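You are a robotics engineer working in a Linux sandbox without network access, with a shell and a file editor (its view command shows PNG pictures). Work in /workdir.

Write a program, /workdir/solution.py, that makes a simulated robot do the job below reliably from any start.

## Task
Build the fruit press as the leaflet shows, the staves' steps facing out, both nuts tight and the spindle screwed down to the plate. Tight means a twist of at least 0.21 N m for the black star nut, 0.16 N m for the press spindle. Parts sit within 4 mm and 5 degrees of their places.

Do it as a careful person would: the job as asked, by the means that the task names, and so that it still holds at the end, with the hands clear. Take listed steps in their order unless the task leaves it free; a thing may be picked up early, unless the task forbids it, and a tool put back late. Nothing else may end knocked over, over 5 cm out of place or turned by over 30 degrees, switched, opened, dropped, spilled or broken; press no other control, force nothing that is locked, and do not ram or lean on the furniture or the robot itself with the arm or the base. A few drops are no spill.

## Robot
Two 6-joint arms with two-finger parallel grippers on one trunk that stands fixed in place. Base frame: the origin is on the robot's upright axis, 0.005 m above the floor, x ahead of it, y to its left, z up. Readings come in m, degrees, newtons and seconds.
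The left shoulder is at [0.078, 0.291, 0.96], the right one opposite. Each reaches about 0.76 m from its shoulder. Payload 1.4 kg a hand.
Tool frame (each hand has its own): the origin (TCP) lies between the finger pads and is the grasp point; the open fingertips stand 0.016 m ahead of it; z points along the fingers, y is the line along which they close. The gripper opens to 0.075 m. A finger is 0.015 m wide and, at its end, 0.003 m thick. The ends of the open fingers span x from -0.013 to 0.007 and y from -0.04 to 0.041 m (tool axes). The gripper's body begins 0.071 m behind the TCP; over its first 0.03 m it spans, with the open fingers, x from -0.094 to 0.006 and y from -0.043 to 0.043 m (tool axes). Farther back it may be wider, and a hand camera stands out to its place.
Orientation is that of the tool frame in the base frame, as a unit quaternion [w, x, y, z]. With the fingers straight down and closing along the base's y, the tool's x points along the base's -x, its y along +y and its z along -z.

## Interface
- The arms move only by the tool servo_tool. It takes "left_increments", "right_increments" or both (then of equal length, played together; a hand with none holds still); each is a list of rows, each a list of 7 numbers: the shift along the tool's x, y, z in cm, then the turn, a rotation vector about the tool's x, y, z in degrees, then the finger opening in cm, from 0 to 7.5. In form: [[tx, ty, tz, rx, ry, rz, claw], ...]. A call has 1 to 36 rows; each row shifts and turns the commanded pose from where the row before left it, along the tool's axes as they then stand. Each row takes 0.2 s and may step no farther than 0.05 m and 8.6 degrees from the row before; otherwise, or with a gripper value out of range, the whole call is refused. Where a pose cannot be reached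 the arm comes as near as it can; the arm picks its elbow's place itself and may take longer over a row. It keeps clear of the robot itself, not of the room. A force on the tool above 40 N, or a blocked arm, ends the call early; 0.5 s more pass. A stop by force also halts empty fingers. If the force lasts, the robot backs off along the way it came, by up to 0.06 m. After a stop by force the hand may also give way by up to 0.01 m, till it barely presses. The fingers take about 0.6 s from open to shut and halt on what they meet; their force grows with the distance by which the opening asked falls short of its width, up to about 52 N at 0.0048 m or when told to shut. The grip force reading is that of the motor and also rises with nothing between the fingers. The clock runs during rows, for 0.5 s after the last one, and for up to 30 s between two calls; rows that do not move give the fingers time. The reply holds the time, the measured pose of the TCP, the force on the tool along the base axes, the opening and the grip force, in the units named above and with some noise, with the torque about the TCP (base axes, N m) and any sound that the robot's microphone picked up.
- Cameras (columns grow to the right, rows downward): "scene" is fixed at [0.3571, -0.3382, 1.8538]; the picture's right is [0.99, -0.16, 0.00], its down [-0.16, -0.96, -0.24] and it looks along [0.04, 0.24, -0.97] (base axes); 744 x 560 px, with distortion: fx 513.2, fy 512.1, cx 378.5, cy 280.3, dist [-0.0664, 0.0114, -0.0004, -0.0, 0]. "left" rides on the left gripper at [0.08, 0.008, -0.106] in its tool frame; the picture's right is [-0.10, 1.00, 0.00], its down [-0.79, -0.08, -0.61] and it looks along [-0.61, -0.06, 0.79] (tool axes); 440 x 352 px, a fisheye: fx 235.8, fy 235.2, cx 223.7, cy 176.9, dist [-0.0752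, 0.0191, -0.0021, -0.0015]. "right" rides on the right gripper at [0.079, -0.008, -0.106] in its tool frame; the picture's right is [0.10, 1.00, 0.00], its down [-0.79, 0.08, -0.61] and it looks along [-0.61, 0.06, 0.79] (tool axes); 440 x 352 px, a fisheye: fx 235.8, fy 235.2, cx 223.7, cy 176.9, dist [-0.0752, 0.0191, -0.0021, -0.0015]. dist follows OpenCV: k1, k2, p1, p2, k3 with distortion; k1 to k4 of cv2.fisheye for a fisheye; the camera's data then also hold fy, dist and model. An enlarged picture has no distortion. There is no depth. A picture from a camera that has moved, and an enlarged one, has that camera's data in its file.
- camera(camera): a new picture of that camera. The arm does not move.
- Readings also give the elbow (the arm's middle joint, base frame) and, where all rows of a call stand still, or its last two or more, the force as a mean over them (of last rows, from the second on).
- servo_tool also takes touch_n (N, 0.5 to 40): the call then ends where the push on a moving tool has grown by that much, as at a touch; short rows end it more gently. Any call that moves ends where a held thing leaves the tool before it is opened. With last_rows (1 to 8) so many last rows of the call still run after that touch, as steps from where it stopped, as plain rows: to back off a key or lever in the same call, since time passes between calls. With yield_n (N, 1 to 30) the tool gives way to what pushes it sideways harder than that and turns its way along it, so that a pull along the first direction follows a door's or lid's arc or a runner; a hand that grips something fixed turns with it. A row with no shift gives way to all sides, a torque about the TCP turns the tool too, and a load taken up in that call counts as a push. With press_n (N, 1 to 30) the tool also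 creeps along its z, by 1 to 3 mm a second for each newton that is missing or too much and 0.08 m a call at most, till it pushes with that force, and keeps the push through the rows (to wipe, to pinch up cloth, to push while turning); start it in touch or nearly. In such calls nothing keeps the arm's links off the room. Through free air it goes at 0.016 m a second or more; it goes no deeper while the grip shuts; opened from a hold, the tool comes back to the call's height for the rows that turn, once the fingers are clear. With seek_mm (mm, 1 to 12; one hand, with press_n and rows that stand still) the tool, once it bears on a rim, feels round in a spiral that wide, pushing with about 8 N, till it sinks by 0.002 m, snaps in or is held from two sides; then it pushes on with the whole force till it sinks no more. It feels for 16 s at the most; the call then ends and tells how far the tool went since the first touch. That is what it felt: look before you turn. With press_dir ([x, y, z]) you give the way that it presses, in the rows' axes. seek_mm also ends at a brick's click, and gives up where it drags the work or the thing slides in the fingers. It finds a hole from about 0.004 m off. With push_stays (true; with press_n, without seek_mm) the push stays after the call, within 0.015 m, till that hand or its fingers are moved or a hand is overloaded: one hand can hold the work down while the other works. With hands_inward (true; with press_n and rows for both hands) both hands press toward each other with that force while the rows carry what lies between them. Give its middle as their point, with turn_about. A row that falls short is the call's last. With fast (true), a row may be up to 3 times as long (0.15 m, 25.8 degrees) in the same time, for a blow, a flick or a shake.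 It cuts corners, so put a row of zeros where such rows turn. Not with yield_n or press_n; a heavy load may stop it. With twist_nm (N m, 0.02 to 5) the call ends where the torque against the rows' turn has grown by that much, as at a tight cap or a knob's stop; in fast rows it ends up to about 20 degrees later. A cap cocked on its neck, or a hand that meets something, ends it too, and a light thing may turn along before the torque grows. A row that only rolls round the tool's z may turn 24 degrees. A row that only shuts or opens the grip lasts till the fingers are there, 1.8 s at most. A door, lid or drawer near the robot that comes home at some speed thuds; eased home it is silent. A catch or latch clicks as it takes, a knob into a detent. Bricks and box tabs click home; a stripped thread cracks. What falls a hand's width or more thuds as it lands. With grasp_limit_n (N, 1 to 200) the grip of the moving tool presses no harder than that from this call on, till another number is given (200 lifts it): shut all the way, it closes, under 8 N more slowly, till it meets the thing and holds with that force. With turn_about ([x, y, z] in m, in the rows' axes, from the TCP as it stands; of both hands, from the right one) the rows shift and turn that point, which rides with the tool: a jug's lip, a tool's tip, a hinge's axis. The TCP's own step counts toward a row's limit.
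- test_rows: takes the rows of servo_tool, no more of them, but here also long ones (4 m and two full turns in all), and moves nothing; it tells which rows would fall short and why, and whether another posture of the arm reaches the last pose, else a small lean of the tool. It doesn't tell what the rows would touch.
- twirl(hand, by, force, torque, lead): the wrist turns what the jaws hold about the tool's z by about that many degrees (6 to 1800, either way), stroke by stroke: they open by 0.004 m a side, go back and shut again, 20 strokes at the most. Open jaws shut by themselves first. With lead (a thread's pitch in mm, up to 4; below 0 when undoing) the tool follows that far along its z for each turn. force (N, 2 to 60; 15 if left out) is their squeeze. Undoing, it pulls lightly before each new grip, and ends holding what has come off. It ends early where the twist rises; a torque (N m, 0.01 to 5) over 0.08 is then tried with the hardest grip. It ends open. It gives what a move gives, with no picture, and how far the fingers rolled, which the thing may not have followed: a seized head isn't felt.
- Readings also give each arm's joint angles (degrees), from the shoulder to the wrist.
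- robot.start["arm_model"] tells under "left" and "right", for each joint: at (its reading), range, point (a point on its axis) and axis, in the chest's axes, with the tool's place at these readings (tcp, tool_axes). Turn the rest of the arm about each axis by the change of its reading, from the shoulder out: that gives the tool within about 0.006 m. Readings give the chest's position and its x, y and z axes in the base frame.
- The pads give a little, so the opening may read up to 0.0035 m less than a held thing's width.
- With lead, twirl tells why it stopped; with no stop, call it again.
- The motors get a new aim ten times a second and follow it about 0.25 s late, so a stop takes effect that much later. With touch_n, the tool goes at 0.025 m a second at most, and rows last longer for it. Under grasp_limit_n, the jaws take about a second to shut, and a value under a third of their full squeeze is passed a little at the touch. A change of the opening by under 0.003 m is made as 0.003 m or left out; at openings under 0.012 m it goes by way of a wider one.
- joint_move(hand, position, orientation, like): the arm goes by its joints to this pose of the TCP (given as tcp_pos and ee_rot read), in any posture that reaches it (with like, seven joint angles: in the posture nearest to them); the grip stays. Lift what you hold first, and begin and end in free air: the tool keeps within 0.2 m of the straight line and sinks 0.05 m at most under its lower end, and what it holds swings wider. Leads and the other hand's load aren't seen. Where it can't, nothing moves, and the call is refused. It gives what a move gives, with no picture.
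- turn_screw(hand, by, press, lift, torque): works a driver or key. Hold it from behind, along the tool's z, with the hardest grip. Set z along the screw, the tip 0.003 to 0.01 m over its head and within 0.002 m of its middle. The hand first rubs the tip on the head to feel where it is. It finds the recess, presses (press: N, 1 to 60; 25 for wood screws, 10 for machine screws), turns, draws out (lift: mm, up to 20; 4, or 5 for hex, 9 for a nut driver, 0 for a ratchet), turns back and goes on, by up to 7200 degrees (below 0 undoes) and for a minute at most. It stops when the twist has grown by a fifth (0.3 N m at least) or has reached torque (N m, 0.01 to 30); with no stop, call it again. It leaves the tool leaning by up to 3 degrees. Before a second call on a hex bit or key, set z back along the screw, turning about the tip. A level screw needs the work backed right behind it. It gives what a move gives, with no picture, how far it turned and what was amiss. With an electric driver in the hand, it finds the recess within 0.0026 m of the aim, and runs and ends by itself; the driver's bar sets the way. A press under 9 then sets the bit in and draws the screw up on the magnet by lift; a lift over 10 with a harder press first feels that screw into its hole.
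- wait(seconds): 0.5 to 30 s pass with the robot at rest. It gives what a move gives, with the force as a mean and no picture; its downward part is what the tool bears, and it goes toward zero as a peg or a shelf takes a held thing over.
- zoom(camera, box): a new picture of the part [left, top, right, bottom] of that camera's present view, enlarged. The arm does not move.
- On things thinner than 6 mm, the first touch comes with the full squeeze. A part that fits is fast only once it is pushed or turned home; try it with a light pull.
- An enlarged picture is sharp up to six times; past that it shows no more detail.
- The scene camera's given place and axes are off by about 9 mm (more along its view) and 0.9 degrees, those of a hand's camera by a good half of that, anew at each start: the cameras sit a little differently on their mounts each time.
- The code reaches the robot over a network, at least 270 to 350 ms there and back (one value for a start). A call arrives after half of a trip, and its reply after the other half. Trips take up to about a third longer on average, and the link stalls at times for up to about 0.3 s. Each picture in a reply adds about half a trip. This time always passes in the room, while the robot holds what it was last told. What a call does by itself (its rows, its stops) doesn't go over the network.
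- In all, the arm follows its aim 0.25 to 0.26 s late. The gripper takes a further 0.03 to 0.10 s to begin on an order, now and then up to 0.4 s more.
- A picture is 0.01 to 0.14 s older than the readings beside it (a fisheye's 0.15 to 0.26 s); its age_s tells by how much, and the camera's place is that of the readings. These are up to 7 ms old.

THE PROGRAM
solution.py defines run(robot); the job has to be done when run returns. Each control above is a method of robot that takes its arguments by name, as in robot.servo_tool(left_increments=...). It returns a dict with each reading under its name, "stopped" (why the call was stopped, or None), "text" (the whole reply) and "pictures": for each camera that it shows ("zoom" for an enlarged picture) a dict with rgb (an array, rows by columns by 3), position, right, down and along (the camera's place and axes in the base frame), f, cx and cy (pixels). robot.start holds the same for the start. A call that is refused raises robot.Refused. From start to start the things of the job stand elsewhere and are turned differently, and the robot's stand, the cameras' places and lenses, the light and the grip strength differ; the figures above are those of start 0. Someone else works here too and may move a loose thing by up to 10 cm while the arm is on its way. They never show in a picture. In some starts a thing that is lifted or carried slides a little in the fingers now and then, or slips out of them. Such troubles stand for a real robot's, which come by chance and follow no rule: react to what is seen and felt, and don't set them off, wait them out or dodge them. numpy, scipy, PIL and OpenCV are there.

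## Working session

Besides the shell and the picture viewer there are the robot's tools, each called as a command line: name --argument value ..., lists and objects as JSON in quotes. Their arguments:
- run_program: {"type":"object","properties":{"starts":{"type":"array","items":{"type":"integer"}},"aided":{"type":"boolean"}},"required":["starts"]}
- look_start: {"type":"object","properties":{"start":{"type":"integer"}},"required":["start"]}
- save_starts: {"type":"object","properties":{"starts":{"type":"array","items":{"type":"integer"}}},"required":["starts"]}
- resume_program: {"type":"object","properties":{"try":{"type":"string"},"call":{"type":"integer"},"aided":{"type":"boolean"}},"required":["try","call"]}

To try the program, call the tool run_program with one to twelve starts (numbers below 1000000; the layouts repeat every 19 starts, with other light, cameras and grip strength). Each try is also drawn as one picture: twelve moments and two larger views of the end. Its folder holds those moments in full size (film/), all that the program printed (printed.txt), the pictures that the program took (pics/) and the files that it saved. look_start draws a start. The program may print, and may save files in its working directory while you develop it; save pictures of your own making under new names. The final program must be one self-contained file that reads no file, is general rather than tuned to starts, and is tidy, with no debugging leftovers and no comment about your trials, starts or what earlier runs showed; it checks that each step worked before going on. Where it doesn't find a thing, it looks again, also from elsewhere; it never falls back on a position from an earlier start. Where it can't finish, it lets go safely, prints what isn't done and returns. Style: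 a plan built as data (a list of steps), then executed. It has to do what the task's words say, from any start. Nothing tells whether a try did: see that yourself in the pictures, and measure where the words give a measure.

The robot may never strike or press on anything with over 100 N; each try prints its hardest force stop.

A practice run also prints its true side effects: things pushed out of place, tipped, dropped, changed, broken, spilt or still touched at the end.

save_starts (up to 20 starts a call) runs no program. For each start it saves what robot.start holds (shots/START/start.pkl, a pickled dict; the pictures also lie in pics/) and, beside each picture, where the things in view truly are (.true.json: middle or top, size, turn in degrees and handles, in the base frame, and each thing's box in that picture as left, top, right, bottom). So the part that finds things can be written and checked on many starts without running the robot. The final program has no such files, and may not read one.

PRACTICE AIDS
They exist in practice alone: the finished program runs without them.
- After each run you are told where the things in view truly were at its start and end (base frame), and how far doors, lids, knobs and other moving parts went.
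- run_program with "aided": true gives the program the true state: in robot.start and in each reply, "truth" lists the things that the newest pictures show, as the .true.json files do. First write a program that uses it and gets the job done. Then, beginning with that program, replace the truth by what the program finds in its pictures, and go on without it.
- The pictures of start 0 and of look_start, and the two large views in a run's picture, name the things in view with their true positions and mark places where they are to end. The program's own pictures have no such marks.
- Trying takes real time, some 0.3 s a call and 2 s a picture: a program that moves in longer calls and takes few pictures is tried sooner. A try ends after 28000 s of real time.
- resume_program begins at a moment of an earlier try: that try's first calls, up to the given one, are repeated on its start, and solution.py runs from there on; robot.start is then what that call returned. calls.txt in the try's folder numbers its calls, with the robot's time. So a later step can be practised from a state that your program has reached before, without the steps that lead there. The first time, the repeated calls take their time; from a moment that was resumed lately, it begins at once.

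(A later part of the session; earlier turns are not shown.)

```bash
cd /workdir; cat src/f_plan.py
```

```text
# ---------------------------------------------------------------- planning

class Thing(Frame):
    """Something in the room."""

    def __init__(self, kind, T, parent):
        super().__init__(T, None, kind.mesh)
        self.kind, self.place, self.tight, self.vacated = kind, None, False, []
        self.put(T, parent)

    def off(self):
        """How far a part is from its place on the press, in the axes of that place."""
        return twist(inv(self.place.T) @ self.T)

    def sits_well(self, mm=4.0, degrees=5.0, thread=0.0):
        off = self.off()
        off[2] -= np.clip(off[2], 0, thread * MM)
        return norm(off[:3]) < mm * MM and norm(off[3:] * (1, 1, self.kind.turns < 8)) < degrees * DEG

    def skin(self):
        return apply(self.T, self.kind.skin)

    def centre(self):
        return apply(self.T, self.mesh.centre)

    def distance(self, points, within):
        """The distance of points from the thing, where that is less than `within`."""
        near = cdist([self.centre()], points)[0] < self.mesh.radius + within
        distance = within.copy()
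        if near.any():
            distance[near] = self.kind.distance(apply(inv(self.T), points[near]))
        return distance


def room(points, obstacles, radius=0.0, enough=0.03):
    """The least gap between the obstacles and each set of balls."""
    radius = np.broadcast_to(radius, points.shape[:-1]).ravel()
    distance = within = radius + enough
    for obstacle in obstacles:
        distance = np.minimum(distance, obstacle.distance(points.reshape(-1, 3), within))
    return (distance - radius).reshape(points.shape[:-1]).min(-1)


def clearance(arm, q, obstacles, opening=None):
    """The least gap round an arm in each posture: with what it holds, or empty at another opening."""
    chain = arm.chain(q)
    gap = room(arm.balls(chain, max(arm.width, arm.opening) if opening is None else opening), obstacles, BALL_RADIUS)
    if opening is None and arm.held:
        gap = np.minimum(gap, room(apply(chain[6] @ arm.held.local, arm.held.kind.skin), obstacles))
    return gap


def displaced(arm, q, shift):
    """A posture with the tool shifted, and otherwise much the same."""
    for _ in range(6):
        chain = arm.chain(q)
        J = jacobian(chain, chain[6, :3, 3]) * np.repeat([1, 0.1], 3)[:, None]
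        q = np.clip(q + np.linalg.solve(J.T @ J + 4e-4 * np.eye(6), shift @ J[:3] / 6), *(JOINT_RANGE + [[3 * DEG], [-3 * DEG]]))
    return q


def route(arm, goal, obstacles):
    """Waypoints in joint space that keep clear of the obstacles, or None."""
    ends = np.array([arm.q, goal])
    tight = np.minimum(clearance(arm, ends, obstacles), 0.022) - 0.002
    if tight[1] < -0.006:
        return None
    span = np.array([0.5, 0.5, 0.4, 0.24, 0.17, 0.1])
    nodes = [*ends, *[displaced(arm, q, h * Z) for q in (*ends, ends.mean(0)) for h in (0.04, 0.09, 0.16, 0.26)]]
    rng = np.random.default_rng(0)
    for extra, slope, wide in ((0, 0.2, 0.02), (0, 0.03, 0.02), (40, 0.03, 0.016), (40, 0, 0.008)):
        nodes += [nodes[k % 14] + rng.normal(0, 18 * DEG, 6) for k in range(extra)]
        nodes += [displaced(arm, arm.q, np.r_[aside, h]) for aside in rng.uniform(-0.15, 0.15, (extra // 2, 2)) for h in (0, 0.16)]
        points = np.array([q for k, q in enumerate(nodes) if k < 2 or (in_range(q) and clearance(arm, q, obstacles) > 0.008)])
        cost = cdist(points * span, points * span) + 0.05
        known = set()
        while True:
            length, before = dijkstra(cost, indices=1, return_predecessors=True)
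            if length[0] > 100:
                break
            way = [0]
            while way[-1] != 1:
                way.append(before[way[-1]])
            legs = [leg for leg in zip(way, way[1:]) if leg not in known]
            if not legs:
                return points[way[1:]]
            a, b = legs[0]
            q = np.linspace(points[a], points[b], int(cost[a, b] / 0.012))
            needed = np.minimum((tight + slope * cdist(q * span, ends * span)).min(1), wide)
            if (clearance(arm, q, obstacles) < needed).any():
                cost[a, b] = cost[b, a] = 1000
            known.add((a, b))
    return None


def viewpoints(arm, target, obstacles, distances, rolls=(0,)):
    """Free postures from which the hand's camera sees a point beside its fingers, and where the camera then is."""
    heading, slant, distance, roll = grid(np.arange(0, 360, 15) * DEG, np.arange(10, 75, 12) * DEG, distances, rolls).T
    sight = tool_axes(heading, slant, roll * DEG)
    place = target - sight[:, :, 2] * distance[:, None]
    q = arm.solve(poses(place, sight @ rot(14 * DEG * Y)) @ pose(-arm.eye.frame.local[:3, 3]))
    easy = np.flatnonzero(awkwardness(q) < 0.8)
    free = easy[clearance(arm, q[easy], obstacles, WIDE_OPEN) > 0.025]
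    return q[free], place[free]


KEY_BALLS = (BALL_LINK == 6) & ((BALL_PLACE[:, 2] > 0.014) | (BALL_PLACE[:, 0] > 0.08) | (BALL_PLACE[:, 2] < -0.17))
LIFT, LEAST_GAP = [pose(0.04 * Z)], 0.0012
Carry = namedtuple("Carry", "thing arm grasp to goal")


def rough_costs(world, kind, places):
    """For each place of a part, the cost of each grasp with each arm, heeding only the joints and the table."""
    if len(places) > 60:
        return np.vstack([rough_costs(world, kind, some) for some in np.array_split(places, 2)])
    tools = places[:, None] @ kind.grasps
    costs = np.full((len(places), 2, len(kind.grasps)), np.inf)
    down = tools[..., 2, 2] < 0.2
    for k, arm in enumerate(world.arms):
        costs[:, k][down] = awkwardness(arm.solve(tools[down]))
    some = np.isfinite(costs).any(1)
    low = np.zeros(some.shape, bool)
    low[some] = room(apply(tools[some], BALL_PLACE[KEY_BALLS]), [world.table], BALL_RADIUS[KEY_BALLS]) < 0
    return np.where(low[:, None], np.inf, costs + kind.costs)


def true_costs(world, kind, place, rough, gap, moves, obstacles, care=1.0):
    """The costs at one place, with the fingers `gap` off the part and room for the given moves from there."""
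    costs = np.full(rough.shape, np.inf)
    others = [thing for thing in obstacles if thing is not world.table]
    for k, arm in enumerate(world.arms):
        some = np.flatnonzero(np.isfinite(rough[k]))
        q = arm.solve(np.array([UPRIGHT, *moves])[:, None] @ place @ kind.grasps[some])
        cost = care * awkwardness(q).max(0) + kind.costs[some]
        some, q, cost = some[cost < np.inf], q[:, cost < np.inf], cost[cost < np.inf]
        balls = arm.balls(arm.chain(q), np.minimum(kind.widths[some] + 2 * gap, WIDE_OPEN))
        spare = room(balls, others, BALL_RADIUS, 0.01).min(0)
        rising = balls[0] + np.array([0, 0.015, 0.035])[:, None, None, None] * Z * bool(moves)
        clear = room(rising, [world.table, Thing(kind, place, None)], BALL_RADIUS, 0.001).min(0) > 0
        costs[k, some] = np.where(clear & (spare > 0), cost + 2 * (1 - spare / 0.01) ** 2, np.inf)
    return costs


def free_places(world, kind, obstacles, rests):
    """Poses in which a part can be put down for a while: on the table or, if it is broad, on top of the rack."""
    spots = apply(world.table.T, grid(np.arange(-0.32, 0.1, 0.015), np.arange(-0.56, 0.57, 0.015), [0.0]))
    reach = cdist(spots[:, :2], [arm.root.T[:2, 3] for arm in world.arms]).min(1)
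    others = [thing for thing in obstacles if thing is not world.table]
    spare = room(spots[:, None] + 0.01 * Z, others, enough=0.13)
    spare = np.minimum(spare, apply(inv(world.table.T), spots)[:, 0] + 0.36)
    chosen = []
    for k in np.argsort(np.abs(reach - 0.42) / 4 - spare):
        if 0.25 < reach[k] < 0.68 and spare[k] > 0.035 and all(norm(spots[k] - spot) > 0.04 for spot in chosen):
            chosen.append(spots[k])
    turns = np.array([T for rest in rests for T in kind.yaws(rest, (22.5 if kind.turns == 2 else 45) * DEG)])
    places = np.array([shifted(turns, spot) for spot in chosen[:50]]).reshape(-1, 4, 4)
    skins = apply(places, kind.skin)
    on_top = (np.abs(apply(inv(world.table.T), skins)[..., :2]) < (0.35, 0.62)).all((1, 2))
    places = places[on_top & (room(skins, others) > 0.012)]
    for rack in world.loose(RACK) if kind in (*HOOPS, PLATE) else ():
        high = np.vstack([rack.T @ shifted(turns[turns[:, 2, 2] > 0.9999], (x, 0, 0.025)) for x in (-0.055, -0.03, 0, 0.03, 0.055)])
        places = np.vstack([places, high[room(apply(high, kind.skin), [thing for thing in others if thing is not rack]) > 0.012]])
    return places


def unsteadiness(world, kind, places):
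    """A cost for putting a part down near the table's edge, or other than in its usual resting pose."""
    alike = np.abs(places[:, None, 2, 2] - np.array(kind.rests)[:, 2, 2]) < 1e-3
    inward = (inv(world.table.T) @ places)[:, 0, 3] + 0.36
    return 8.0 - 3 * alike[:, 0] - 5 * alike.any(1) + 8 * np.maximum(0.13 - inward, 0)


def place_aside(world, arm, wish=None, shun=None):
    """Where to put the held part down: as wished if the hand can, else where it is handy and far from the points `shun`."""
    kind, obstacles = arm.held.kind, world.obstacles(arm)

    def postures(places):
        return arm.solve(np.array([places, shifted(places, 0.04 * Z)]) @ inv(arm.held.local))

    def possible(place):
        q = postures(place)
        return awkwardness(q).max() < np.inf and clearance(arm, q, obstacles, min(arm.width + 0.016, WIDE_OPEN)).min() > -0.0015

    if wish is not None and possible(wish):
        return wish
    hanging = pose(turn=tool_axes(0, 20 * DEG)) @ arm.held.local
    hanging[2, 3] -= min(apply(hanging, kind.skin)[:, 2].min(), -0.02)
    places = free_places(world, kind, obstacles, [*kind.rests[:3], hanging])
    costs = 3 * unsteadiness(world, kind, places) + np.minimum(rough_costs(world, kind, places), 6).min(2).mean(1)
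    if shun is not None:
        costs += 40 * np.maximum(0.3 - cdist(places[:, :3, 3], shun).min(1), 0)
    costs += 12 * sum(norm(places[:, :3, 3] - spot, axis=1) < 0.07 for spot in arm.held.vacated)
    places = (places[:, None] @ yawed(np.arange(kind.turns) * 2 * np.pi / kind.turns)).reshape(-1, 4, 4)
    costs = np.repeat(costs, kind.turns) + awkwardness(postures(places)).max(0)
    for place in filter(possible, places[np.argsort(costs)[:1500]]):
        return place
    raise Blocked(f"there is no room to put the {kind.name} down")


def pick_costs(world, thing, shift=0.0, without=()):
    """The cost of picking a part up with each arm and grasp, were it shifted or were some other things gone."""
    T, others = shifted(thing.T, shift), [other for other in world.at_rest() if other not in (thing, *without)]
    return true_costs(world, thing.kind, T, rough_costs(world, thing.kind, T[None])[0], 0.005, LIFT, others)


def movable(world):
    """The loose parts that can be picked up, at least once the other loose parts are gone."""
    parts = [thing for kind in world.steps for thing in world.loose(kind)]
    return [thing for thing in parts if pick_costs(world, thing, without=parts).min() < 8]


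def cheapest(starts, spots, goals):
    """The best way from a start to a goal by up to two spots: its cost, the rows that it uses and its first hold."""
    to_go = [goals.min(0)]
    for _ in range(2 if len(spots) else 0):
        to_go.append((spots + (spots + to_go[-1]).min(1, keepdims=True)).min(0) + 3)
    totals = starts + np.array(to_go)[:, None]
    hops, start, first_hold = np.unravel_index(totals.argmin(), totals.shape)
    rows, hold = [start], first_hold
    for onward in to_go[:hops][::-1]:
        spot = (spots[:, hold] + (spots + onward).min(1)).argmin()
        hold = (spots[spot] + onward).argmin()
        rows.append(len(starts) + spot)
    return totals.min(), rows + [len(starts) + len(spots) + goals[:, hold].argmin()], first_hold


def plan_carry(world, parts, goals, moves, bias=0.0):
    """The first carry on the best way to bring one of some like parts to one of the goals, or None.

    `moves` lead from a goal to where the hand must also be able to go; `bias` is added to the goals' costs.
    """
    kind, best = parts[0].kind, (np.inf, None)
    rest = [thing for thing in world.things if [thing] != parts]
    for by_table in (False, True):
        places = np.array([*[part.T for part in parts], *(free_places(world, kind, rest, kind.rests[:3]) if by_table else []), *goals])
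        a, b = len(parts), len(places) - len(goals)
        costs, checked = rough_costs(world, kind, places) + 0.3, set()
        flat, unsteady = costs.reshape(len(places), -1), unsteadiness(world, kind, places[a:b])[:, None]
        for _ in range(120):
            total, rows, hold = cheapest(flat[:a], flat[a:b] + unsteady / 2, flat[b:] + bias)
            if total == np.inf:
                break
            if checked.issuperset(rows):
                arm, grasp = divmod(hold, len(kind.grasps))
                carry = Carry(parts[rows[0]], world.arms[arm], grasp, places[rows[1]], rows[1] - b if len(rows) == 2 else None)
                LOG("  plan", kind.name, round(total, 2), rows, carry.arm.hand, grasp, "lean", round(LEANS[grasp % len(LEANS)] / DEG), len(checked))  # DEV
                best = min(best, (total, carry), key=first)
                break
            for row in set(rows) - checked:
                obstacles = [thing for thing in world.things if thing is not parts[row]] if row < a else rest
                gap, ways = (0.005, LIFT) if row < a else (0.012, LIFT) if row < b else (LEAST_GAP, moves)
                costs[row] = true_costs(world, kind, places[row], costs[row], gap, ways, obstacles, 1 if row < b else 2)
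                checked.add(row)
        if best[0] < 4.5:
            break
    return best[1]


def filling_costs(world, kind, places, moves):
    """The cost of filling all places, beginning with each: a part that is in can block the way to the next."""
    options = []
    for place, rough in zip(places, rough_costs(world, kind, places)):
        costs = true_costs(world, kind, place, rough, LEAST_GAP, moves, [t for t in world.things if t not in world.loose(kind)])
        option = []
        for arm, cost in zip(world.arms, costs):
            some = np.isfinite(cost) & (kind.costs < MAKESHIFT)
            balls = arm.balls(arm.chain(arm.solve(place @ kind.grasps[some])), kind.widths[some] + 2 * LEAST_GAP)
            spare = [room(balls, [Thing(kind, other, None)] * (other != place).any().item(), BALL_RADIUS, 0.01) for other in places]
            option.append(np.array([cost[some], *spare]))
        options.append(np.hstack(option))
    count = len(places)
    to_go = np.zeros(2 ** count)
    for filled in range(2 ** count - 2, -1, -1):
        present = np.array([filled >> k & 1 for k in range(count)], bool)
        ways = []
        for k in np.flatnonzero(~present):
            spare = options[k][1:][present].min(0, initial=0.01)
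            cost = np.where(spare > 0, options[k][0] + 2 * (1 - spare / 0.01) ** 2, np.inf)
            ways.append(cost.min(initial=50) + to_go[filled | 1 << k])
        to_go[filled] = min(ways)
    return np.array(ways)


def plan_base_shift(world, pockets):
    """A pull on the base that brings staves, pockets or nuts well within reach, and the parts in its way; None if none helps."""
    base, home, everything, parts = world.base, world.base.T, world.things, set(movable(world))

    def cost(shift):
        swept = [Thing(BASE, shifted(home, part * shift), None) for part in (0.5, 1.1) if shift.any()]
        crowd = [thing for thing in everything if thing.parent is world.level
                 and thing not in (base, world.table) and room(thing.skin(), swept) < min(room(thing.skin(), [base]), 0.005) - 0.001]
        if not parts.issuperset(crowd) or apply(inv(world.table.T), base.skin() + shift)[:, 0].min() < -0.39:
            return np.inf, shift, crowd
        base.put(shifted(home, 0.85 * shift), world.level)
        world.things = [thing for thing in everything if thing not in crowd]
        total = 4 * len(crowd) + 100 * norm(shift) + screwing_cost(world) + filling_costs(world, STAVE, base.T @ pockets, LIFT).min()
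        total += sum(min(pick_costs(world, stave, without=world.loose(STAVE)).min(), 50) for stave in world.loose(STAVE))
        world.things = everything
        base.put(home, world.level)
        LOG("  base shift", shift / MM, total, len(crowd))  # DEV
        return total, shift, crowd

    now = cost(0 * Z)[0]
    if now < 50:
        return None
    ways = -axis_turn(2, bearing(home[:3, 0]) + np.arange(-60, 61, 20) * DEG)[:, :, 1]
    total, *pull = min((cost(length * way) for length in (0.042, 0.07, 0.1) for way in ways), key=first)
    return pull if total < now - 20 else None


Drag = namedtuple("Drag", "cost arm hook start rise slack shift")


def slides(world, thing):
    """The free, straight slides over the table that bring a part nearer to hand, each with a cost for where it ends."""
    def cost(shift):
        return min(pick_costs(world, thing, shift).min(), 8) + 30 * max(world.reach(thing.centre() + shift) - handy, 0) + 3 * norm(shift)

    skin, others = thing.skin(), [other for other in world.at_rest() if other not in (thing, world.table)]
    handy = 0.55 + 1.5 * np.ptp(skin[:, 2])
    least, now, options = min(room(skin, others) - 0.001, 0.005), cost(0 * Z), []
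    for way in axis_turn(2, np.arange(0, 360, 10) * DEG)[:, :, 0]:
        shifts, best = np.arange(0.01, 0.165, 0.01)[:, None] * way, now
        for shift in shifts[1:np.cumprod(room(skin + shifts[:, None], others) > least).sum()][::-2][::-1]:
            if (total := cost(shift)) < best - 0.5:
                best = total
                options.append((total, shift))
    return sorted(options, key=first)


def hook_poses(world, arm, entry, way, blade):
    """Ways to set a blade's lowest point behind a part: the tool's axes, that point, its room (mm) behind and aside, and a cost."""
    leans = np.arange(24, 85, 6) if world.reach(entry) > 0.35 else np.arange(-60, 25, 12)
    heading, lean, roll, slack, aside = grid(range(-30, 31, 10), leans, range(-100, 101, 25), (8, 12, 17, 26, 40), (0, -32, 32)).T
    R = tool_axes(bearing(entry - arm.root.T[:3, 3]) + heading * DEG, lean * DEG, roll * DEG)
    return R, blade[(R[:, 2] @ blade.T).argmin(1)], slack, aside, (slack / 20) ** 2 + 2 * (aside != 0)


def loop_poses(arm, entry, way, kind, hold):
    """The same for a hoop that is held by a lug and laid round the part, sloping a little."""
    heading, slope, slack, aside = grid(range(-50, 51, 10), (4, 8, 12, 16, 20), (9, 14, 22, 35, 55, 80), (0, -15, 15, -28, 28)).T
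    R = tool_axes(bearing(entry - arm.root.T[:3, 3]) + heading * DEG, np.arctan2(-hold[0, 2], -hold[2, 2]) - slope * DEG)
    wall = apply(hold, kind.mesh.points[:256:4])
    return R, wall[(way @ R @ wall.T).argmin(1)], slack, aside, 15 / slack + slack / 100 + (aside / 25) ** 2 + (heading / 50) ** 2


def plan_drag(world, thing, options, arms, kind=None, hold=None):
    """How best to make one of a part's slides with the shut fingers, or with a kind of part held in the pose `hold`; or None."""
    others = [other for other in world.at_rest() if other not in (thing, world.table) and other.kind is not kind]
    blade = apply(hold, np.vstack([kind.mesh.points, kind.skin[:40]])) if kind else PAD[PAD[:, 2] > 0.0155]
    rise = (np.ptp(thing.skin()[:, 2]) + 0.03 if kind in HOOPS else 0.04) * Z
    radii, best = np.r_[BALL_RADIUS, np.zeros(len(blade))], None
    for (cost, shift), arm in itertools.product(options, arms):
        if best and best.cost < cost + 1.2:
            break
        way = unit(shift)
        line = np.r_[thing.centre()[:2], world.table.T[2, 3] + 0.003] + np.arange(-0.13, 0.13, 0.001)[:, None] * way
        solid = room(line[:, None] + 0.005 * Z, [thing]) < 0
        entry = line[np.flatnonzero(solid[1:] & ~solid[:-1]).max(initial=0)]
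        R, hook, slack, aside, total = loop_poses(arm, entry, way, kind, hold) if kind in HOOPS else hook_poses(world, arm, entry, way, blade)
        high = (R[:, 2] * hook).sum(1) - (R[:, 2] @ blade.T).min(1)
        start = poses(entry + np.c_[aside * MM, -slack * MM, high] @ [np.cross(way, Z), way, Z], R) @ poses(-hook, np.eye(3))
        total += cost + (high / 0.005) ** 2 + np.where(high < 0.011, 0, np.inf)
        order = np.flatnonzero(total + awkwardness(arm.solve(start)) < (best.cost if best else np.inf))
        pull = shift + MM * np.outer(slack[order], way)
        q = arm.solve(np.array([shifted(start[order], by) for by in (rise, rise / 2, *[pull * k / 6 for k in range(7)], pull + rise)]))
        total[order] += awkwardness(q).max(0)
        rows = np.argsort(total[order])[:(total[order] < (best.cost if best else np.inf)).sum()]
        for some in np.array_split(rows, len(rows) // 100 + 1):
            chain = arm.chain(q[:, some])
            balls = np.concatenate([arm.balls(chain, kind.widths[0] if kind else 0.0), apply(chain[6], blade)], -2)
            free = ((room(balls[:3], [thing], radii, 0.005).min(0) > 0.003)
                    & (room(balls[2], [world.table], radii + 0.008 * (radii > 0.01), 0.005) > -0.001))
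            free[free] = room(balls[:, free], others, radii, 0.005).min(0) > 0.003
            steps = np.arange(0, 0.09 if kind in HOOPS else 0.03, 0.001)
            touches = ((k, room(each + steps[:, None, None] * way, [thing], radii) < 0) for k, each in zip(order[some[free]], balls[2, free]))
            k, touch = next((option for option in touches if option[1].any()), (None, None))
            if k is not None:
                best = Drag(total[k], arm, hook[k], start[k], rise, steps[touch.argmax()] * way, shift)
                LOG("  drag", arm.hand, kind and kind.name, total[k], cost, shift / MM, high[k] / MM, slack[k], aside[k], arm.solve(start[k]) / DEG)  # DEV
                break
    return best
```

```bash
cd /workdir; cat src/h_world.py
```

```text
# ---------------------------------------------------------------- what is known of the room

STOCK = [(RACK, 1), (BAR, 1), (PLATE, 1), (HOLDER, 1), (BLACK_HOOP, 1), (STAVE, 8), (CUP, 1), (STEEL_HOOP, 1),
         (SPINDLE, 1), (NUT, 2)]
SEEN_FIT = (0.5, 0.38)  # the least agreement of a thing that is there: on the table, and in the shade of the press


class World:
    """The arms, cameras and things, with one joint belief about where they all are."""

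    def __init__(self, robot, plan):
        self.robot, self.belief = robot, Belief()
        self.steps = {step.kind: step for step in plan if step.places is not None}
        self.last_seen, self.surveyed = [], False
        self.arms = [Arm(robot, hand, self.belief) for hand in HANDS]
        self.eye = Eye(robot, "scene", Frame(camera_pose(robot.start["pictures"]["scene"])))
        self.belief.loosen(self.eye.frame, (7, 7, 14), 0.7)
        self.level = Frame(pose(0.74 * Z))
        self.things = [Thing(TRUNK, pose(), None)]
        self.table = self.base = self.leaflet = None
        self.parking = {arm: self.parking_posture(arm) for arm in self.arms}

    def parking_posture(self, arm):
        """A folded posture, turned outward till the arm hides little from the scene camera."""
        postures = np.array([(yaw * np.sign(arm.root.T[1, 3]), -22, 100, 70, 0, 0) for yaw in (60, 80, 100, 115, 130)]) * DEG
        spots, lens = grid(np.linspace(0.25, 0.8, 8), np.linspace(-0.65, 0.55, 14), [0.75]), self.eye.frame.T[:3, 3]
        lines = (spots + np.linspace(0, 1, 25)[:, None, None] * (lens - spots)).reshape(-1, 3)
        hidden = [(cdist(lines, balls) < BALL_RADIUS).any(1).sum() for balls in arm.balls(arm.chain(postures), WIDE_OPEN)]
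        return postures[np.argmin(hidden + 3 * np.arange(len(postures)))]

    def loose(self, kind):
        return [thing for thing in self.things if thing.kind is kind and thing.parent is self.level]

    def fitted(self, kind):
        return [thing for thing in self.things if thing.kind is kind and thing.parent is self.base]

    def at_rest(self):
        return [thing for thing in self.things if all(thing is not arm.held for arm in self.arms)]

    def reach(self, point):
        return min(norm((point - arm.root.T[:3, 3])[:2]) for arm in self.arms)

    def other(self, arm):
        return self.arms[arm is self.arms[0]]

    def obstacles(self, arm):
        return [thing for thing in self.things if thing is not arm.held]

    def move(self, arm, q, alone=False):
        """Bring an arm to a posture, parking the other one first if it is in the way."""
        other = self.other(arm)
        way = route(arm, q, [*self.obstacles(arm), Shadow(other)])
        if not alone and (way is None or clearance(arm, q, [Shadow(other)]) < 0.015) and self.make_way(other):
            way = route(arm, q, [*self.obstacles(arm), Shadow(other)])
        if way is None:
            raise Blocked(f"the {arm.hand} arm finds no free way")
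        arm.travel(way)
        if np.abs(arm.q - q).max() > 6 * DEG:
            raise Stopped(f"the {arm.hand} arm did not get where it was sent")

    def make_way(self, arm, alone=True):
        """Park an arm; gives whether it had to move."""
        away = norm(arm.q - self.parking[arm]) > 0.1 and not arm.held
        if away:
            self.move(arm, self.parking[arm], alone)
        return away

    def move_any(self, options, alone=False):
        """Make the first of some moves (arm, posture) for which there is a way; gives its arm, or None."""
        for arm, q in itertools.islice(options, 8):
            with contextlib.suppress(Blocked):
                self.move(arm, q, alone)
                return arm
        return None

    def park(self):
        for arm in sorted(self.arms, key=lambda arm: -arm.tool.T[2, 3]):
            self.make_way(arm, alone=False)

    def pictures(self, eyes, points, margin=0.012):
        views = [view for view in (eye.at(points, margin) for eye in eyes) if view]
        for view in views:
            view.blockers = [body for arm in self.arms for body in arm.bodies]
        return views

    def frozen(self, views):
        """Make views independent of the arms' further moves."""
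        blockers = [Frame(inv(self.level.T) @ body.T, self.level, body.mesh) for arm in self.arms for body in arm.bodies]
        for view in views:
            view.camera, view.blockers = Frame(inv(self.level.T) @ view.camera.T, self.level), blockers
        return views

    def look(self, eyes, bodies, reach=0.006, tries=1, regions=None):
        """Take pictures of some things and update the belief; gives how well the worst of them agrees."""
        regions = regions or [np.vstack([body.skin() for body in bodies])]
        views = [view for points in regions for view in self.pictures(eyes, points, 0.006 + reach)]
        return best_fit(self.belief, views, bodies, self.things, reach, tries)

    def hidden(self, target, place, blockers):
        """The share of the lines of sight to the surroundings of a point that are cut off."""
        ends = target + 0.015 * np.array([X, Y, -X, -Y, Z, 3 * Z])[:, None]
        lines = ends + np.linspace(0.045, max(norm(place - target) - 0.06, 0.05), 30)[:, None] * unit(place - ends)
        return (room(lines, blockers, enough=0.005) < 0.002).mean()

    def peer(self, target, arms, distance, avoid=()):
        """Bring the camera of the handiest arm to where it looks down on a point, away from earlier viewpoints."""
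        options = []
        for arm in arms:
            for q, place in zip(*viewpoints(arm, target, self.obstacles(arm), distance * np.array([1, 1.3, 1.7]), (-40, 0, 40))):
                way = unit(place - target)
                again = sum(np.exp(-norm(way - unit(old - target)) ** 2 / 0.3) for old in avoid)
                options.append((awkwardness(q) + 4 * norm(place - target) + 0.2 * norm(q - arm.q) + 3 * again - 3 * way[2], arm, q, place))
        options.sort(key=first)
        return self.move_any((arm, q) for _, arm, q, place in options if self.hidden(target + 0.04 * Z, place, self.things) < 0.5)

    def watch(self, arm, target, postures=()):
        """Have the other hand's camera see where an arm works from the side; gives the cameras to use."""
        other, own = self.other(arm), unit(arm.eye.frame.T[:3, 3] - target)
        blockers, busy = [*self.obstacles(arm), Shadow(arm, 0)], Shadow(arm, 0.06, postures)

        def cost(place):
            return 3 * (unit(place - target) @ own) ** 4 + 4 * norm(place - target)

        q, places = viewpoints(other, target, [*self.things, busy], (0.24, 0.3, 0.38, 0.48, 0.6), (-40, 0, 40))
        costs = np.array([cost(place) for place in places]) + 0.5 * awkwardness(q) + 0.05 * norm(q - other.q, axis=1)
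        options = sorted((costs[k] + 3 * self.hidden(target, places[k], blockers), k) for k in np.argsort(costs)[:120])
        here = other.eye.frame.T[:3, 3]
        staying = cost(here) + 3 * self.hidden(target, here, blockers) - 0.5
        if not other.eye.faces(target) or clearance(other, other.q, [busy]) < -0.01:
            staying = np.inf
        moves = [(other, q[k]) for total, k in options[:7] if total < staying]
        self.move_any(moves + [(other, self.parking[other])] * bool(staying == np.inf), alone=True)
        LOG("  watch", staying, options[:1], norm(other.eye.frame.T[:3, 3] - target), unit(other.eye.frame.T[:3, 3] - target) @ own)  # DEV
        return [arm.eye, other.eye, self.eye]

    def work_area(self, round_point=None, radius=0.24):
        points = apply(self.table.T, grid(np.linspace(-0.36, 0.15, 18), np.linspace(-0.64, 0.64, 44), [0.0, 0.09]))
        return points if round_point is None else points[norm((points - round_point)[:, :2], axis=1) < radius]

    def locate_base(self, evidence, table, frame, height_doubt):
        """Move a frame that carries the base till the base agrees with the scene camera's pictures."""
        best = 0, self.belief.save()
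        guesses = [guess for start in range(0, 360, 90)
                   for guess in evidence.candidates(BASE, [UPRIGHT], 2, table, (start + np.arange(0, 90, 7.5)) * DEG)]
        for _, T in sorted(guesses, key=first, reverse=True):
            frame.put(shifted(T, (frame.T - T)[2, 3] * Z), frame.parent)
            before = self.belief.reset(frame, (15, 15, height_doubt), (0, 0, 5)).save()
            best = max(best, (self.look([self.eye], [self.base], 0.025, 2), self.belief.save()), key=first)
            self.belief.restore(before)
            if best[0] > GOOD_FIT:
                break
        self.belief.restore(best[1])
        if best[0] < POOR_FIT:
            raise Trouble("the press's base is nowhere to be seen")

    def find_furniture(self):
        for arm in self.arms:
            arm.travel([displaced(arm, arm.q, 0.1 * Z), self.parking[arm]])
        evidence = Evidence([self.eye.zoom((0, 0), self.eye.size)], self.level.T[2, 3])
        table = evidence.table()
        self.base = Thing(BASE, shifted(self.level.T, 1.8 * MM * Z), self.level)
        self.locate_base(evidence, table, self.level, 12)
        self.table = Thing(BENCH, shifted(table, (self.level.T - table)[2, 3] * Z), self.level)
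        self.things[1:] = [self.base, self.table]
        views = self.frozen(evidence.views)
        yaws = bearing(table[:3, 0]) + np.arange(-130, -49, 5) * DEG
        guesses = [shifted(T, (self.level.T - T)[2, 3] * Z) for _, T in evidence.candidates(LEAFLET, [UPRIGHT], 3, table, yaws)]
        self.leaflet = max((self.try_pose(LEAFLET, T, views, 0.04) for T in guesses), key=lambda option: option[0].quality)[1]
        self.things.append(self.leaflet)

    def try_pose(self, kind, T, views, reach, tilt=0.0, instead=None):
        """Fit a supposed thing, maybe instead of a known one, to frozen views, leaving the belief alone."""
        thing, belief = Thing(kind, T, self.level), Belief()
        turn = min(reach / kind.mesh.radius / DEG, 25)
        belief.loosen(thing, (reach / MM, reach / MM, tilt), (tilt, tilt, turn), pose(thing.centre()))
        for view in views:
            belief.loosen(view.camera, 0, 0.05 / norm(view.camera.T[:3, 3] - T[:3, 3]))
        return fit(belief, views, [thing], [other for other in self.things if other is not instead], reach, 160)[thing], thing

    def ways_round(self, kind, T, views, tilt, instead=None):
        """Fit a supposed thing as given, and then in the ways round that look much the same."""
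        others = [T @ flip for flip in kind.flips if (T @ flip)[2, 2] > -0.7]
        return [self.try_pose(kind, turned, views, 0.004, tilt, instead) for turned in (T, *others)]

    def turned_round(self, eyes, thing):
        """Whether new pictures show a part the other way round than believed; the belief is put right."""
        if not thing.kind.flips:
            return False
        options = self.ways_round(thing.kind, thing.T, self.frozen(self.pictures(eyes, thing.skin())), 2, thing)
        result, likeliest = max(options, key=lambda option: support(option[0]))
        LOG("  ways round", [round(support(option[0])) for option in options])  # DEV
        if support(result) < 1.1 * max(support(options[0][0]), 10):
            return False
        thing.put(likeliest.T, thing.parent)
        self.belief.reset(thing, 1.5, 2, pose(thing.centre()))
        return True

    def missing(self, kind):
        return dict(STOCK)[kind] - sum(thing.kind is kind for thing in self.things)

    def seats(self, kind):
        """The poses in which a kind of part can stand in its rack or holder, or sit on the press."""
        places = self.base.T @ self.steps[kind].places[::1 + kind.turns // 24 * 23] if kind in self.steps else []
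        return [*[thing.T @ seat for thing in self.things for seat in SEATS.get((kind, thing.kind), ())], *places]

    def keep_on_table(self, thing):
        sunk = self.table.T[2, 3] - apply(thing.T, thing.mesh.points)[:, 2].min()
        thing.put(shifted(thing.T, max(sunk - 0.5 * MM, 0) * Z), thing.parent)

    def classify(self, thing):
        """Count a part as fitted if it sits at one of its places on the press, and else as loose."""
        if thing.kind in self.steps:
            self.keep_on_table(thing)
            step, local = self.steps[thing.kind], inv(self.base.T) @ thing.T
            thing.place = Frame(min(step.places, key=lambda T: norm(twist(inv(T) @ local) * np.repeat([1, 0.01], 3))), self.base)
            fitted = thing.sits_well(thread=step.thread)
            thing.put(thing.T, self.base if fitted else self.level)
            thing.tight = thing.tight and thing.sits_well()

    def fit_table(self, views):
        self.things.remove(self.table)
        self.table.local = self.try_pose(BENCH, self.table.T, views, 0.03)[1].local
        self.things.append(self.table)

    def clear_views(self, views, thing, most=6):
        """The views that show a supposed thing best, from different sides."""
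        skin, options, chosen = thing.skin(), [], []
        for view in views:
            uv = view.project(skin)
            if view.inside(uv).mean() > 0.5:
                others = [body for body in (*self.things, *view.blockers) if body is not self.table and view.overlap(body, thing)]
                depth = apply(inv(view.camera.T), skin)[:, 2]
                shown = (view.inside(uv) & (Rendering(view, others).cast(uv)[1] > depth)).mean()
                options.append([shown * np.sqrt(min(view.f / depth.mean(), 2000)), unit(view.camera.T[:3, 3] - skin[0]), view])
        while options and len(chosen) < most:
            options.sort(key=first)
            _, way, view = options.pop()
            chosen.append(view)
            for option in options:
                option[0] *= 1 - 0.8 * np.exp(-norm(option[1] - way) ** 2 / 0.1)
        return chosen

    def recognise(self, kind, T, views, evidence):
        """Fit a supposed thing; gives its merit, from edges and colours, and the thing."""
        views = self.clear_views(views, Thing(kind, T, None))
        tilt = 0 if T[2, 2] > 0.99 and T[2, 3] < self.level.T[2, 3] + MM else 7
        options = [self.try_pose(kind, T, views, 0.007, tilt)]
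        for turn in (45, 90, 135) if kind is STAVE and not tilt else ():
            if max(result.quality for result, _ in options) < GOOD_FIT:
                options.append(self.try_pose(kind, T @ yawed(turn * DEG), views, 0.007))
        T = max(options, key=lambda option: option[0].quality)[1].T
        result, thing = max(self.ways_round(kind, T, views, tilt), key=lambda option: support(option[0]))
        colour = evidence.score(kind, thing.T)
        LOG("   cand", kind.name, T[:3, 3], round(T[2, 2], 1), colour, *result)  # DEV
        return (result.count > 25) * min(result.quality, (result.quality + colour) * 0.62), thing

    def take_stock(self, views, thorough=False):
        """Add the missing things that frozen views show: upright, fallen or, if thorough, lying on other things."""
        evidence = Evidence(views, self.level.T[2, 3])
        evidence.explain([thing for thing in self.things if thing is not self.table], views)
        for stage, (kind, _) in itertools.product(range(2 + thorough), STOCK):
            while self.missing(kind):
                sets = tumbled(kind) if stage == 2 else [kind.rests[stage:1 + 9 * stage] or kind.rests]
                guesses = [guess for rests in sets for guess in evidence.candidates(kind, rests, self.missing(kind) + 1 + stage % 2, self.table.T)]
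                guesses += sorted(((evidence.score(kind, T), T) for T in self.seats(kind)), key=first)[-self.missing(kind) - 1:]
                options, found = [self.recognise(kind, T, views, evidence) for score, T in sorted(guesses, key=first)[-20:] if score > 0.1], []
                for merit, thing in sorted(options, key=first, reverse=True):
                    self.classify(thing)
                    if merit > FAIR_FIT and self.missing(kind) and self.plausible(thing):
                        found.append(thing)
                        self.things.append(thing)
                        self.may_have_moved(thing, 1.5, 3)
                if not found:
                    break
                evidence.explain(found, views)

    def plausible(self, thing):
        """Whether a supposed thing rests on something and isn't inside anything."""
        points = np.vstack([thing.skin(), thing.centre()])
        if thing.parent is self.base:
            return room(points, self.fitted(thing.kind)) > -0.003
        solid = [other for other in self.things if other.kind not in (BENCH, LEAFLET) and (thing.kind, other.kind) not in SEATS]
        return room(points, solid) > -0.003 and room(points, self.things) < 0.005

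    def may_have_moved(self, thing, mm, degrees):
        """Add doubt about where a thing stands; only one that lies askew may also have tilted."""
        askew = bool(thing.T[2, 2] < 0.9999)
        self.belief.loosen(thing, (mm, mm, 0.2 + askew), (2 * askew, 2 * askew, degrees), pose(thing.centre()))

    def search(self, everywhere):
        """Look for missing parts: round where they were last seen, and then maybe all over the table."""
        spots = apply(self.table.T, grid((-0.29, -0.06), np.linspace(-0.5, 0.5, 6), [0.02]))
        for target in self.last_seen + everywhere * sorted(spots, key=norm):
            if not any(map(self.missing, self.steps)):
                break
            views, places = [], []
            while len(places) < 2 and (arm := self.peer(target, self.arms, 0.33, places)):
                places.append(arm.eye.frame.T[:3, 3])
                views += self.frozen(arm.eye.tiles(self.work_area(target)))
            self.park()
            self.take_stock(views + self.frozen(self.eye.tiles(self.work_area())), thorough=True)
            LOG("  searched", target, len(places), [kind.name for kind in self.steps if self.missing(kind)])  # DEV
            CHECKPOINT(self, "search", views)  # DEV
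        self.last_seen = []

    def forget(self, thing):
        if thing is not self.base:
            self.things.remove(thing)
            self.last_seen.append(np.r_[thing.centre()[:2], self.level.T[2, 3] + 0.04])

    def check(self, things):
        """Look closely at some things that stand together, and forget those that aren't there; a lost part may cover a stand."""
        arm = self.peer(np.mean([thing.centre() for thing in things], 0), self.arms, 0.26)
        for thing in things:
            fitted = thing.parent is self.base
            self.may_have_moved(thing, *((1, 1.5) if fitted else (4, 8)))
            least = 0.25 if thing.kind in (RACK, HOLDER) and any(map(self.missing, self.steps)) else SEEN_FIT[fitted]
            if self.look([self.eye, *([arm.eye] if arm else [])], [thing, self.base][:1 + fitted], 0.008, 4) > least:
                self.classify(thing)
            else:
                self.forget(thing)
            LOG("  checked", thing.kind.name, thing in self.things, thing.parent is self.base, thing.place and thing.off() / np.repeat([MM, DEG], 3))  # DEV

    def review(self):
        """See whether everything still is where it is believed to be, and search for what isn't."""
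        self.may_have_moved(self.base, 1, 0.5)
        if self.look([self.eye], [self.base], 0.008, 2) < FAIR_FIT:
            self.park()
            self.may_have_moved(self.base, 10, 5)
            if self.look([self.eye], [self.base], 0.025, 4) < FAIR_FIT:
                self.locate_base(Evidence([self.eye.zoom((0, 0), self.eye.size)], self.level.T[2, 3]), self.table.T, self.base, 0)
        self.search(everywhere=False)
        views = self.frozen(self.eye.tiles(self.work_area()))
        for thing in [thing for thing in self.things if thing.kind in dict(STOCK)]:
            result, seen = self.try_pose(thing.kind, thing.T, views, 0.004, instead=thing)
            if result.count > 60 and (result.quality < SEEN_FIT[thing.parent is self.base] or norm(seen.centre() - thing.centre()) > 0.006):
                LOG("  suspect", thing.kind.name, *result, (seen.centre() - thing.centre()) / MM)  # DEV
                self.check([thing])
        self.search(everywhere=True)

    def calibrate(self, arm):
        """Learn where a hand's camera sits and how far the joints' readings are off; gives views of the table."""
        for opening, reach in ((WIDE_OPEN, 0.014), (0.025, 0.004), (WIDE_OPEN, 0.003)):
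            arm.grip(opening)
            tips = np.vstack([apply(finger.T, finger.mesh.points[:16]) for finger in arm.fingers])
            best_fit(self.belief, [arm.eye.at(tips, 0.015)], arm.fingers, [arm.tool], reach, 3 if reach > 0.01 else 1)
        target, seen, views = apply(self.base.T, (0, -0.01, 0.07)), [], []
        for attempt in range(10):
            q, place = viewpoints(arm, target, [*self.things, Shadow(self.other(arm), 0.04)], (0.33, 0.42, 0.52), (-50, 0, 50) if seen else (0,))
            high = arm.balls(arm.chain(q), WIDE_OPEN)[..., 2].min(1) > self.base.T[2, 3] + (0.24 if len(seen) > 2 else 0.28)
            q, place = q[high], place[high]
            fresh = cdist(q * [1.5, 1, 1, 1.5, 1.5, 0.6], np.array(seen) * [1.5, 1, 1, 1.5, 1.5, 0.6]).min(1) if seen else -np.abs(q[:, 4:]).sum(1)
            self.move_any((arm, posture) for posture in q[np.argsort(awkwardness(q) + 2 * norm(place - target, axis=1) - fresh)])
            seen.append(arm.q)
            reach = np.clip(2 * self.belief.doubt(self.base, arm.eye.frame), 0.006, 0.05)
            quality = self.look([arm.eye], [self.base], reach, 8)
            LOG("  cal", arm.hand, arm.q / DEG, reach / MM, quality, arm.offsets() / DEG)  # DEV
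            if attempt > 2 and quality > POOR_FIT:
                views.append(self.frozen(arm.eye.tiles(self.work_area(target, 0.36))))
            if len(views) == 3:
                return sum(views, [])
        raise Trouble(f"the {arm.hand} hand's camera does not recognise the base")

    def survey(self):
        self.find_furniture()
        views = []
        for arm in self.arms:
            views += self.calibrate(arm)
            side = np.sign((inv(self.table.T) @ arm.root.T)[1, 3] - (inv(self.table.T) @ self.other(arm).root.T)[1, 3])
            for aside in (0.2, 0.38):
                target = apply(self.table.T, (-0.2, (inv(self.table.T) @ self.base.T)[1, 3] + aside * side, 0.03))
                if self.peer(target, [arm], 0.34):
                    views += self.frozen(arm.eye.tiles(self.work_area(target)))
            self.park()
        self.look([self.eye], [self.base])
        views += self.frozen(self.eye.tiles(self.work_area()))
        CHECKPOINT(self, "survey", views)  # DEV
        self.fit_table(views)
        self.take_stock(views)
        self.surveyed = True
```

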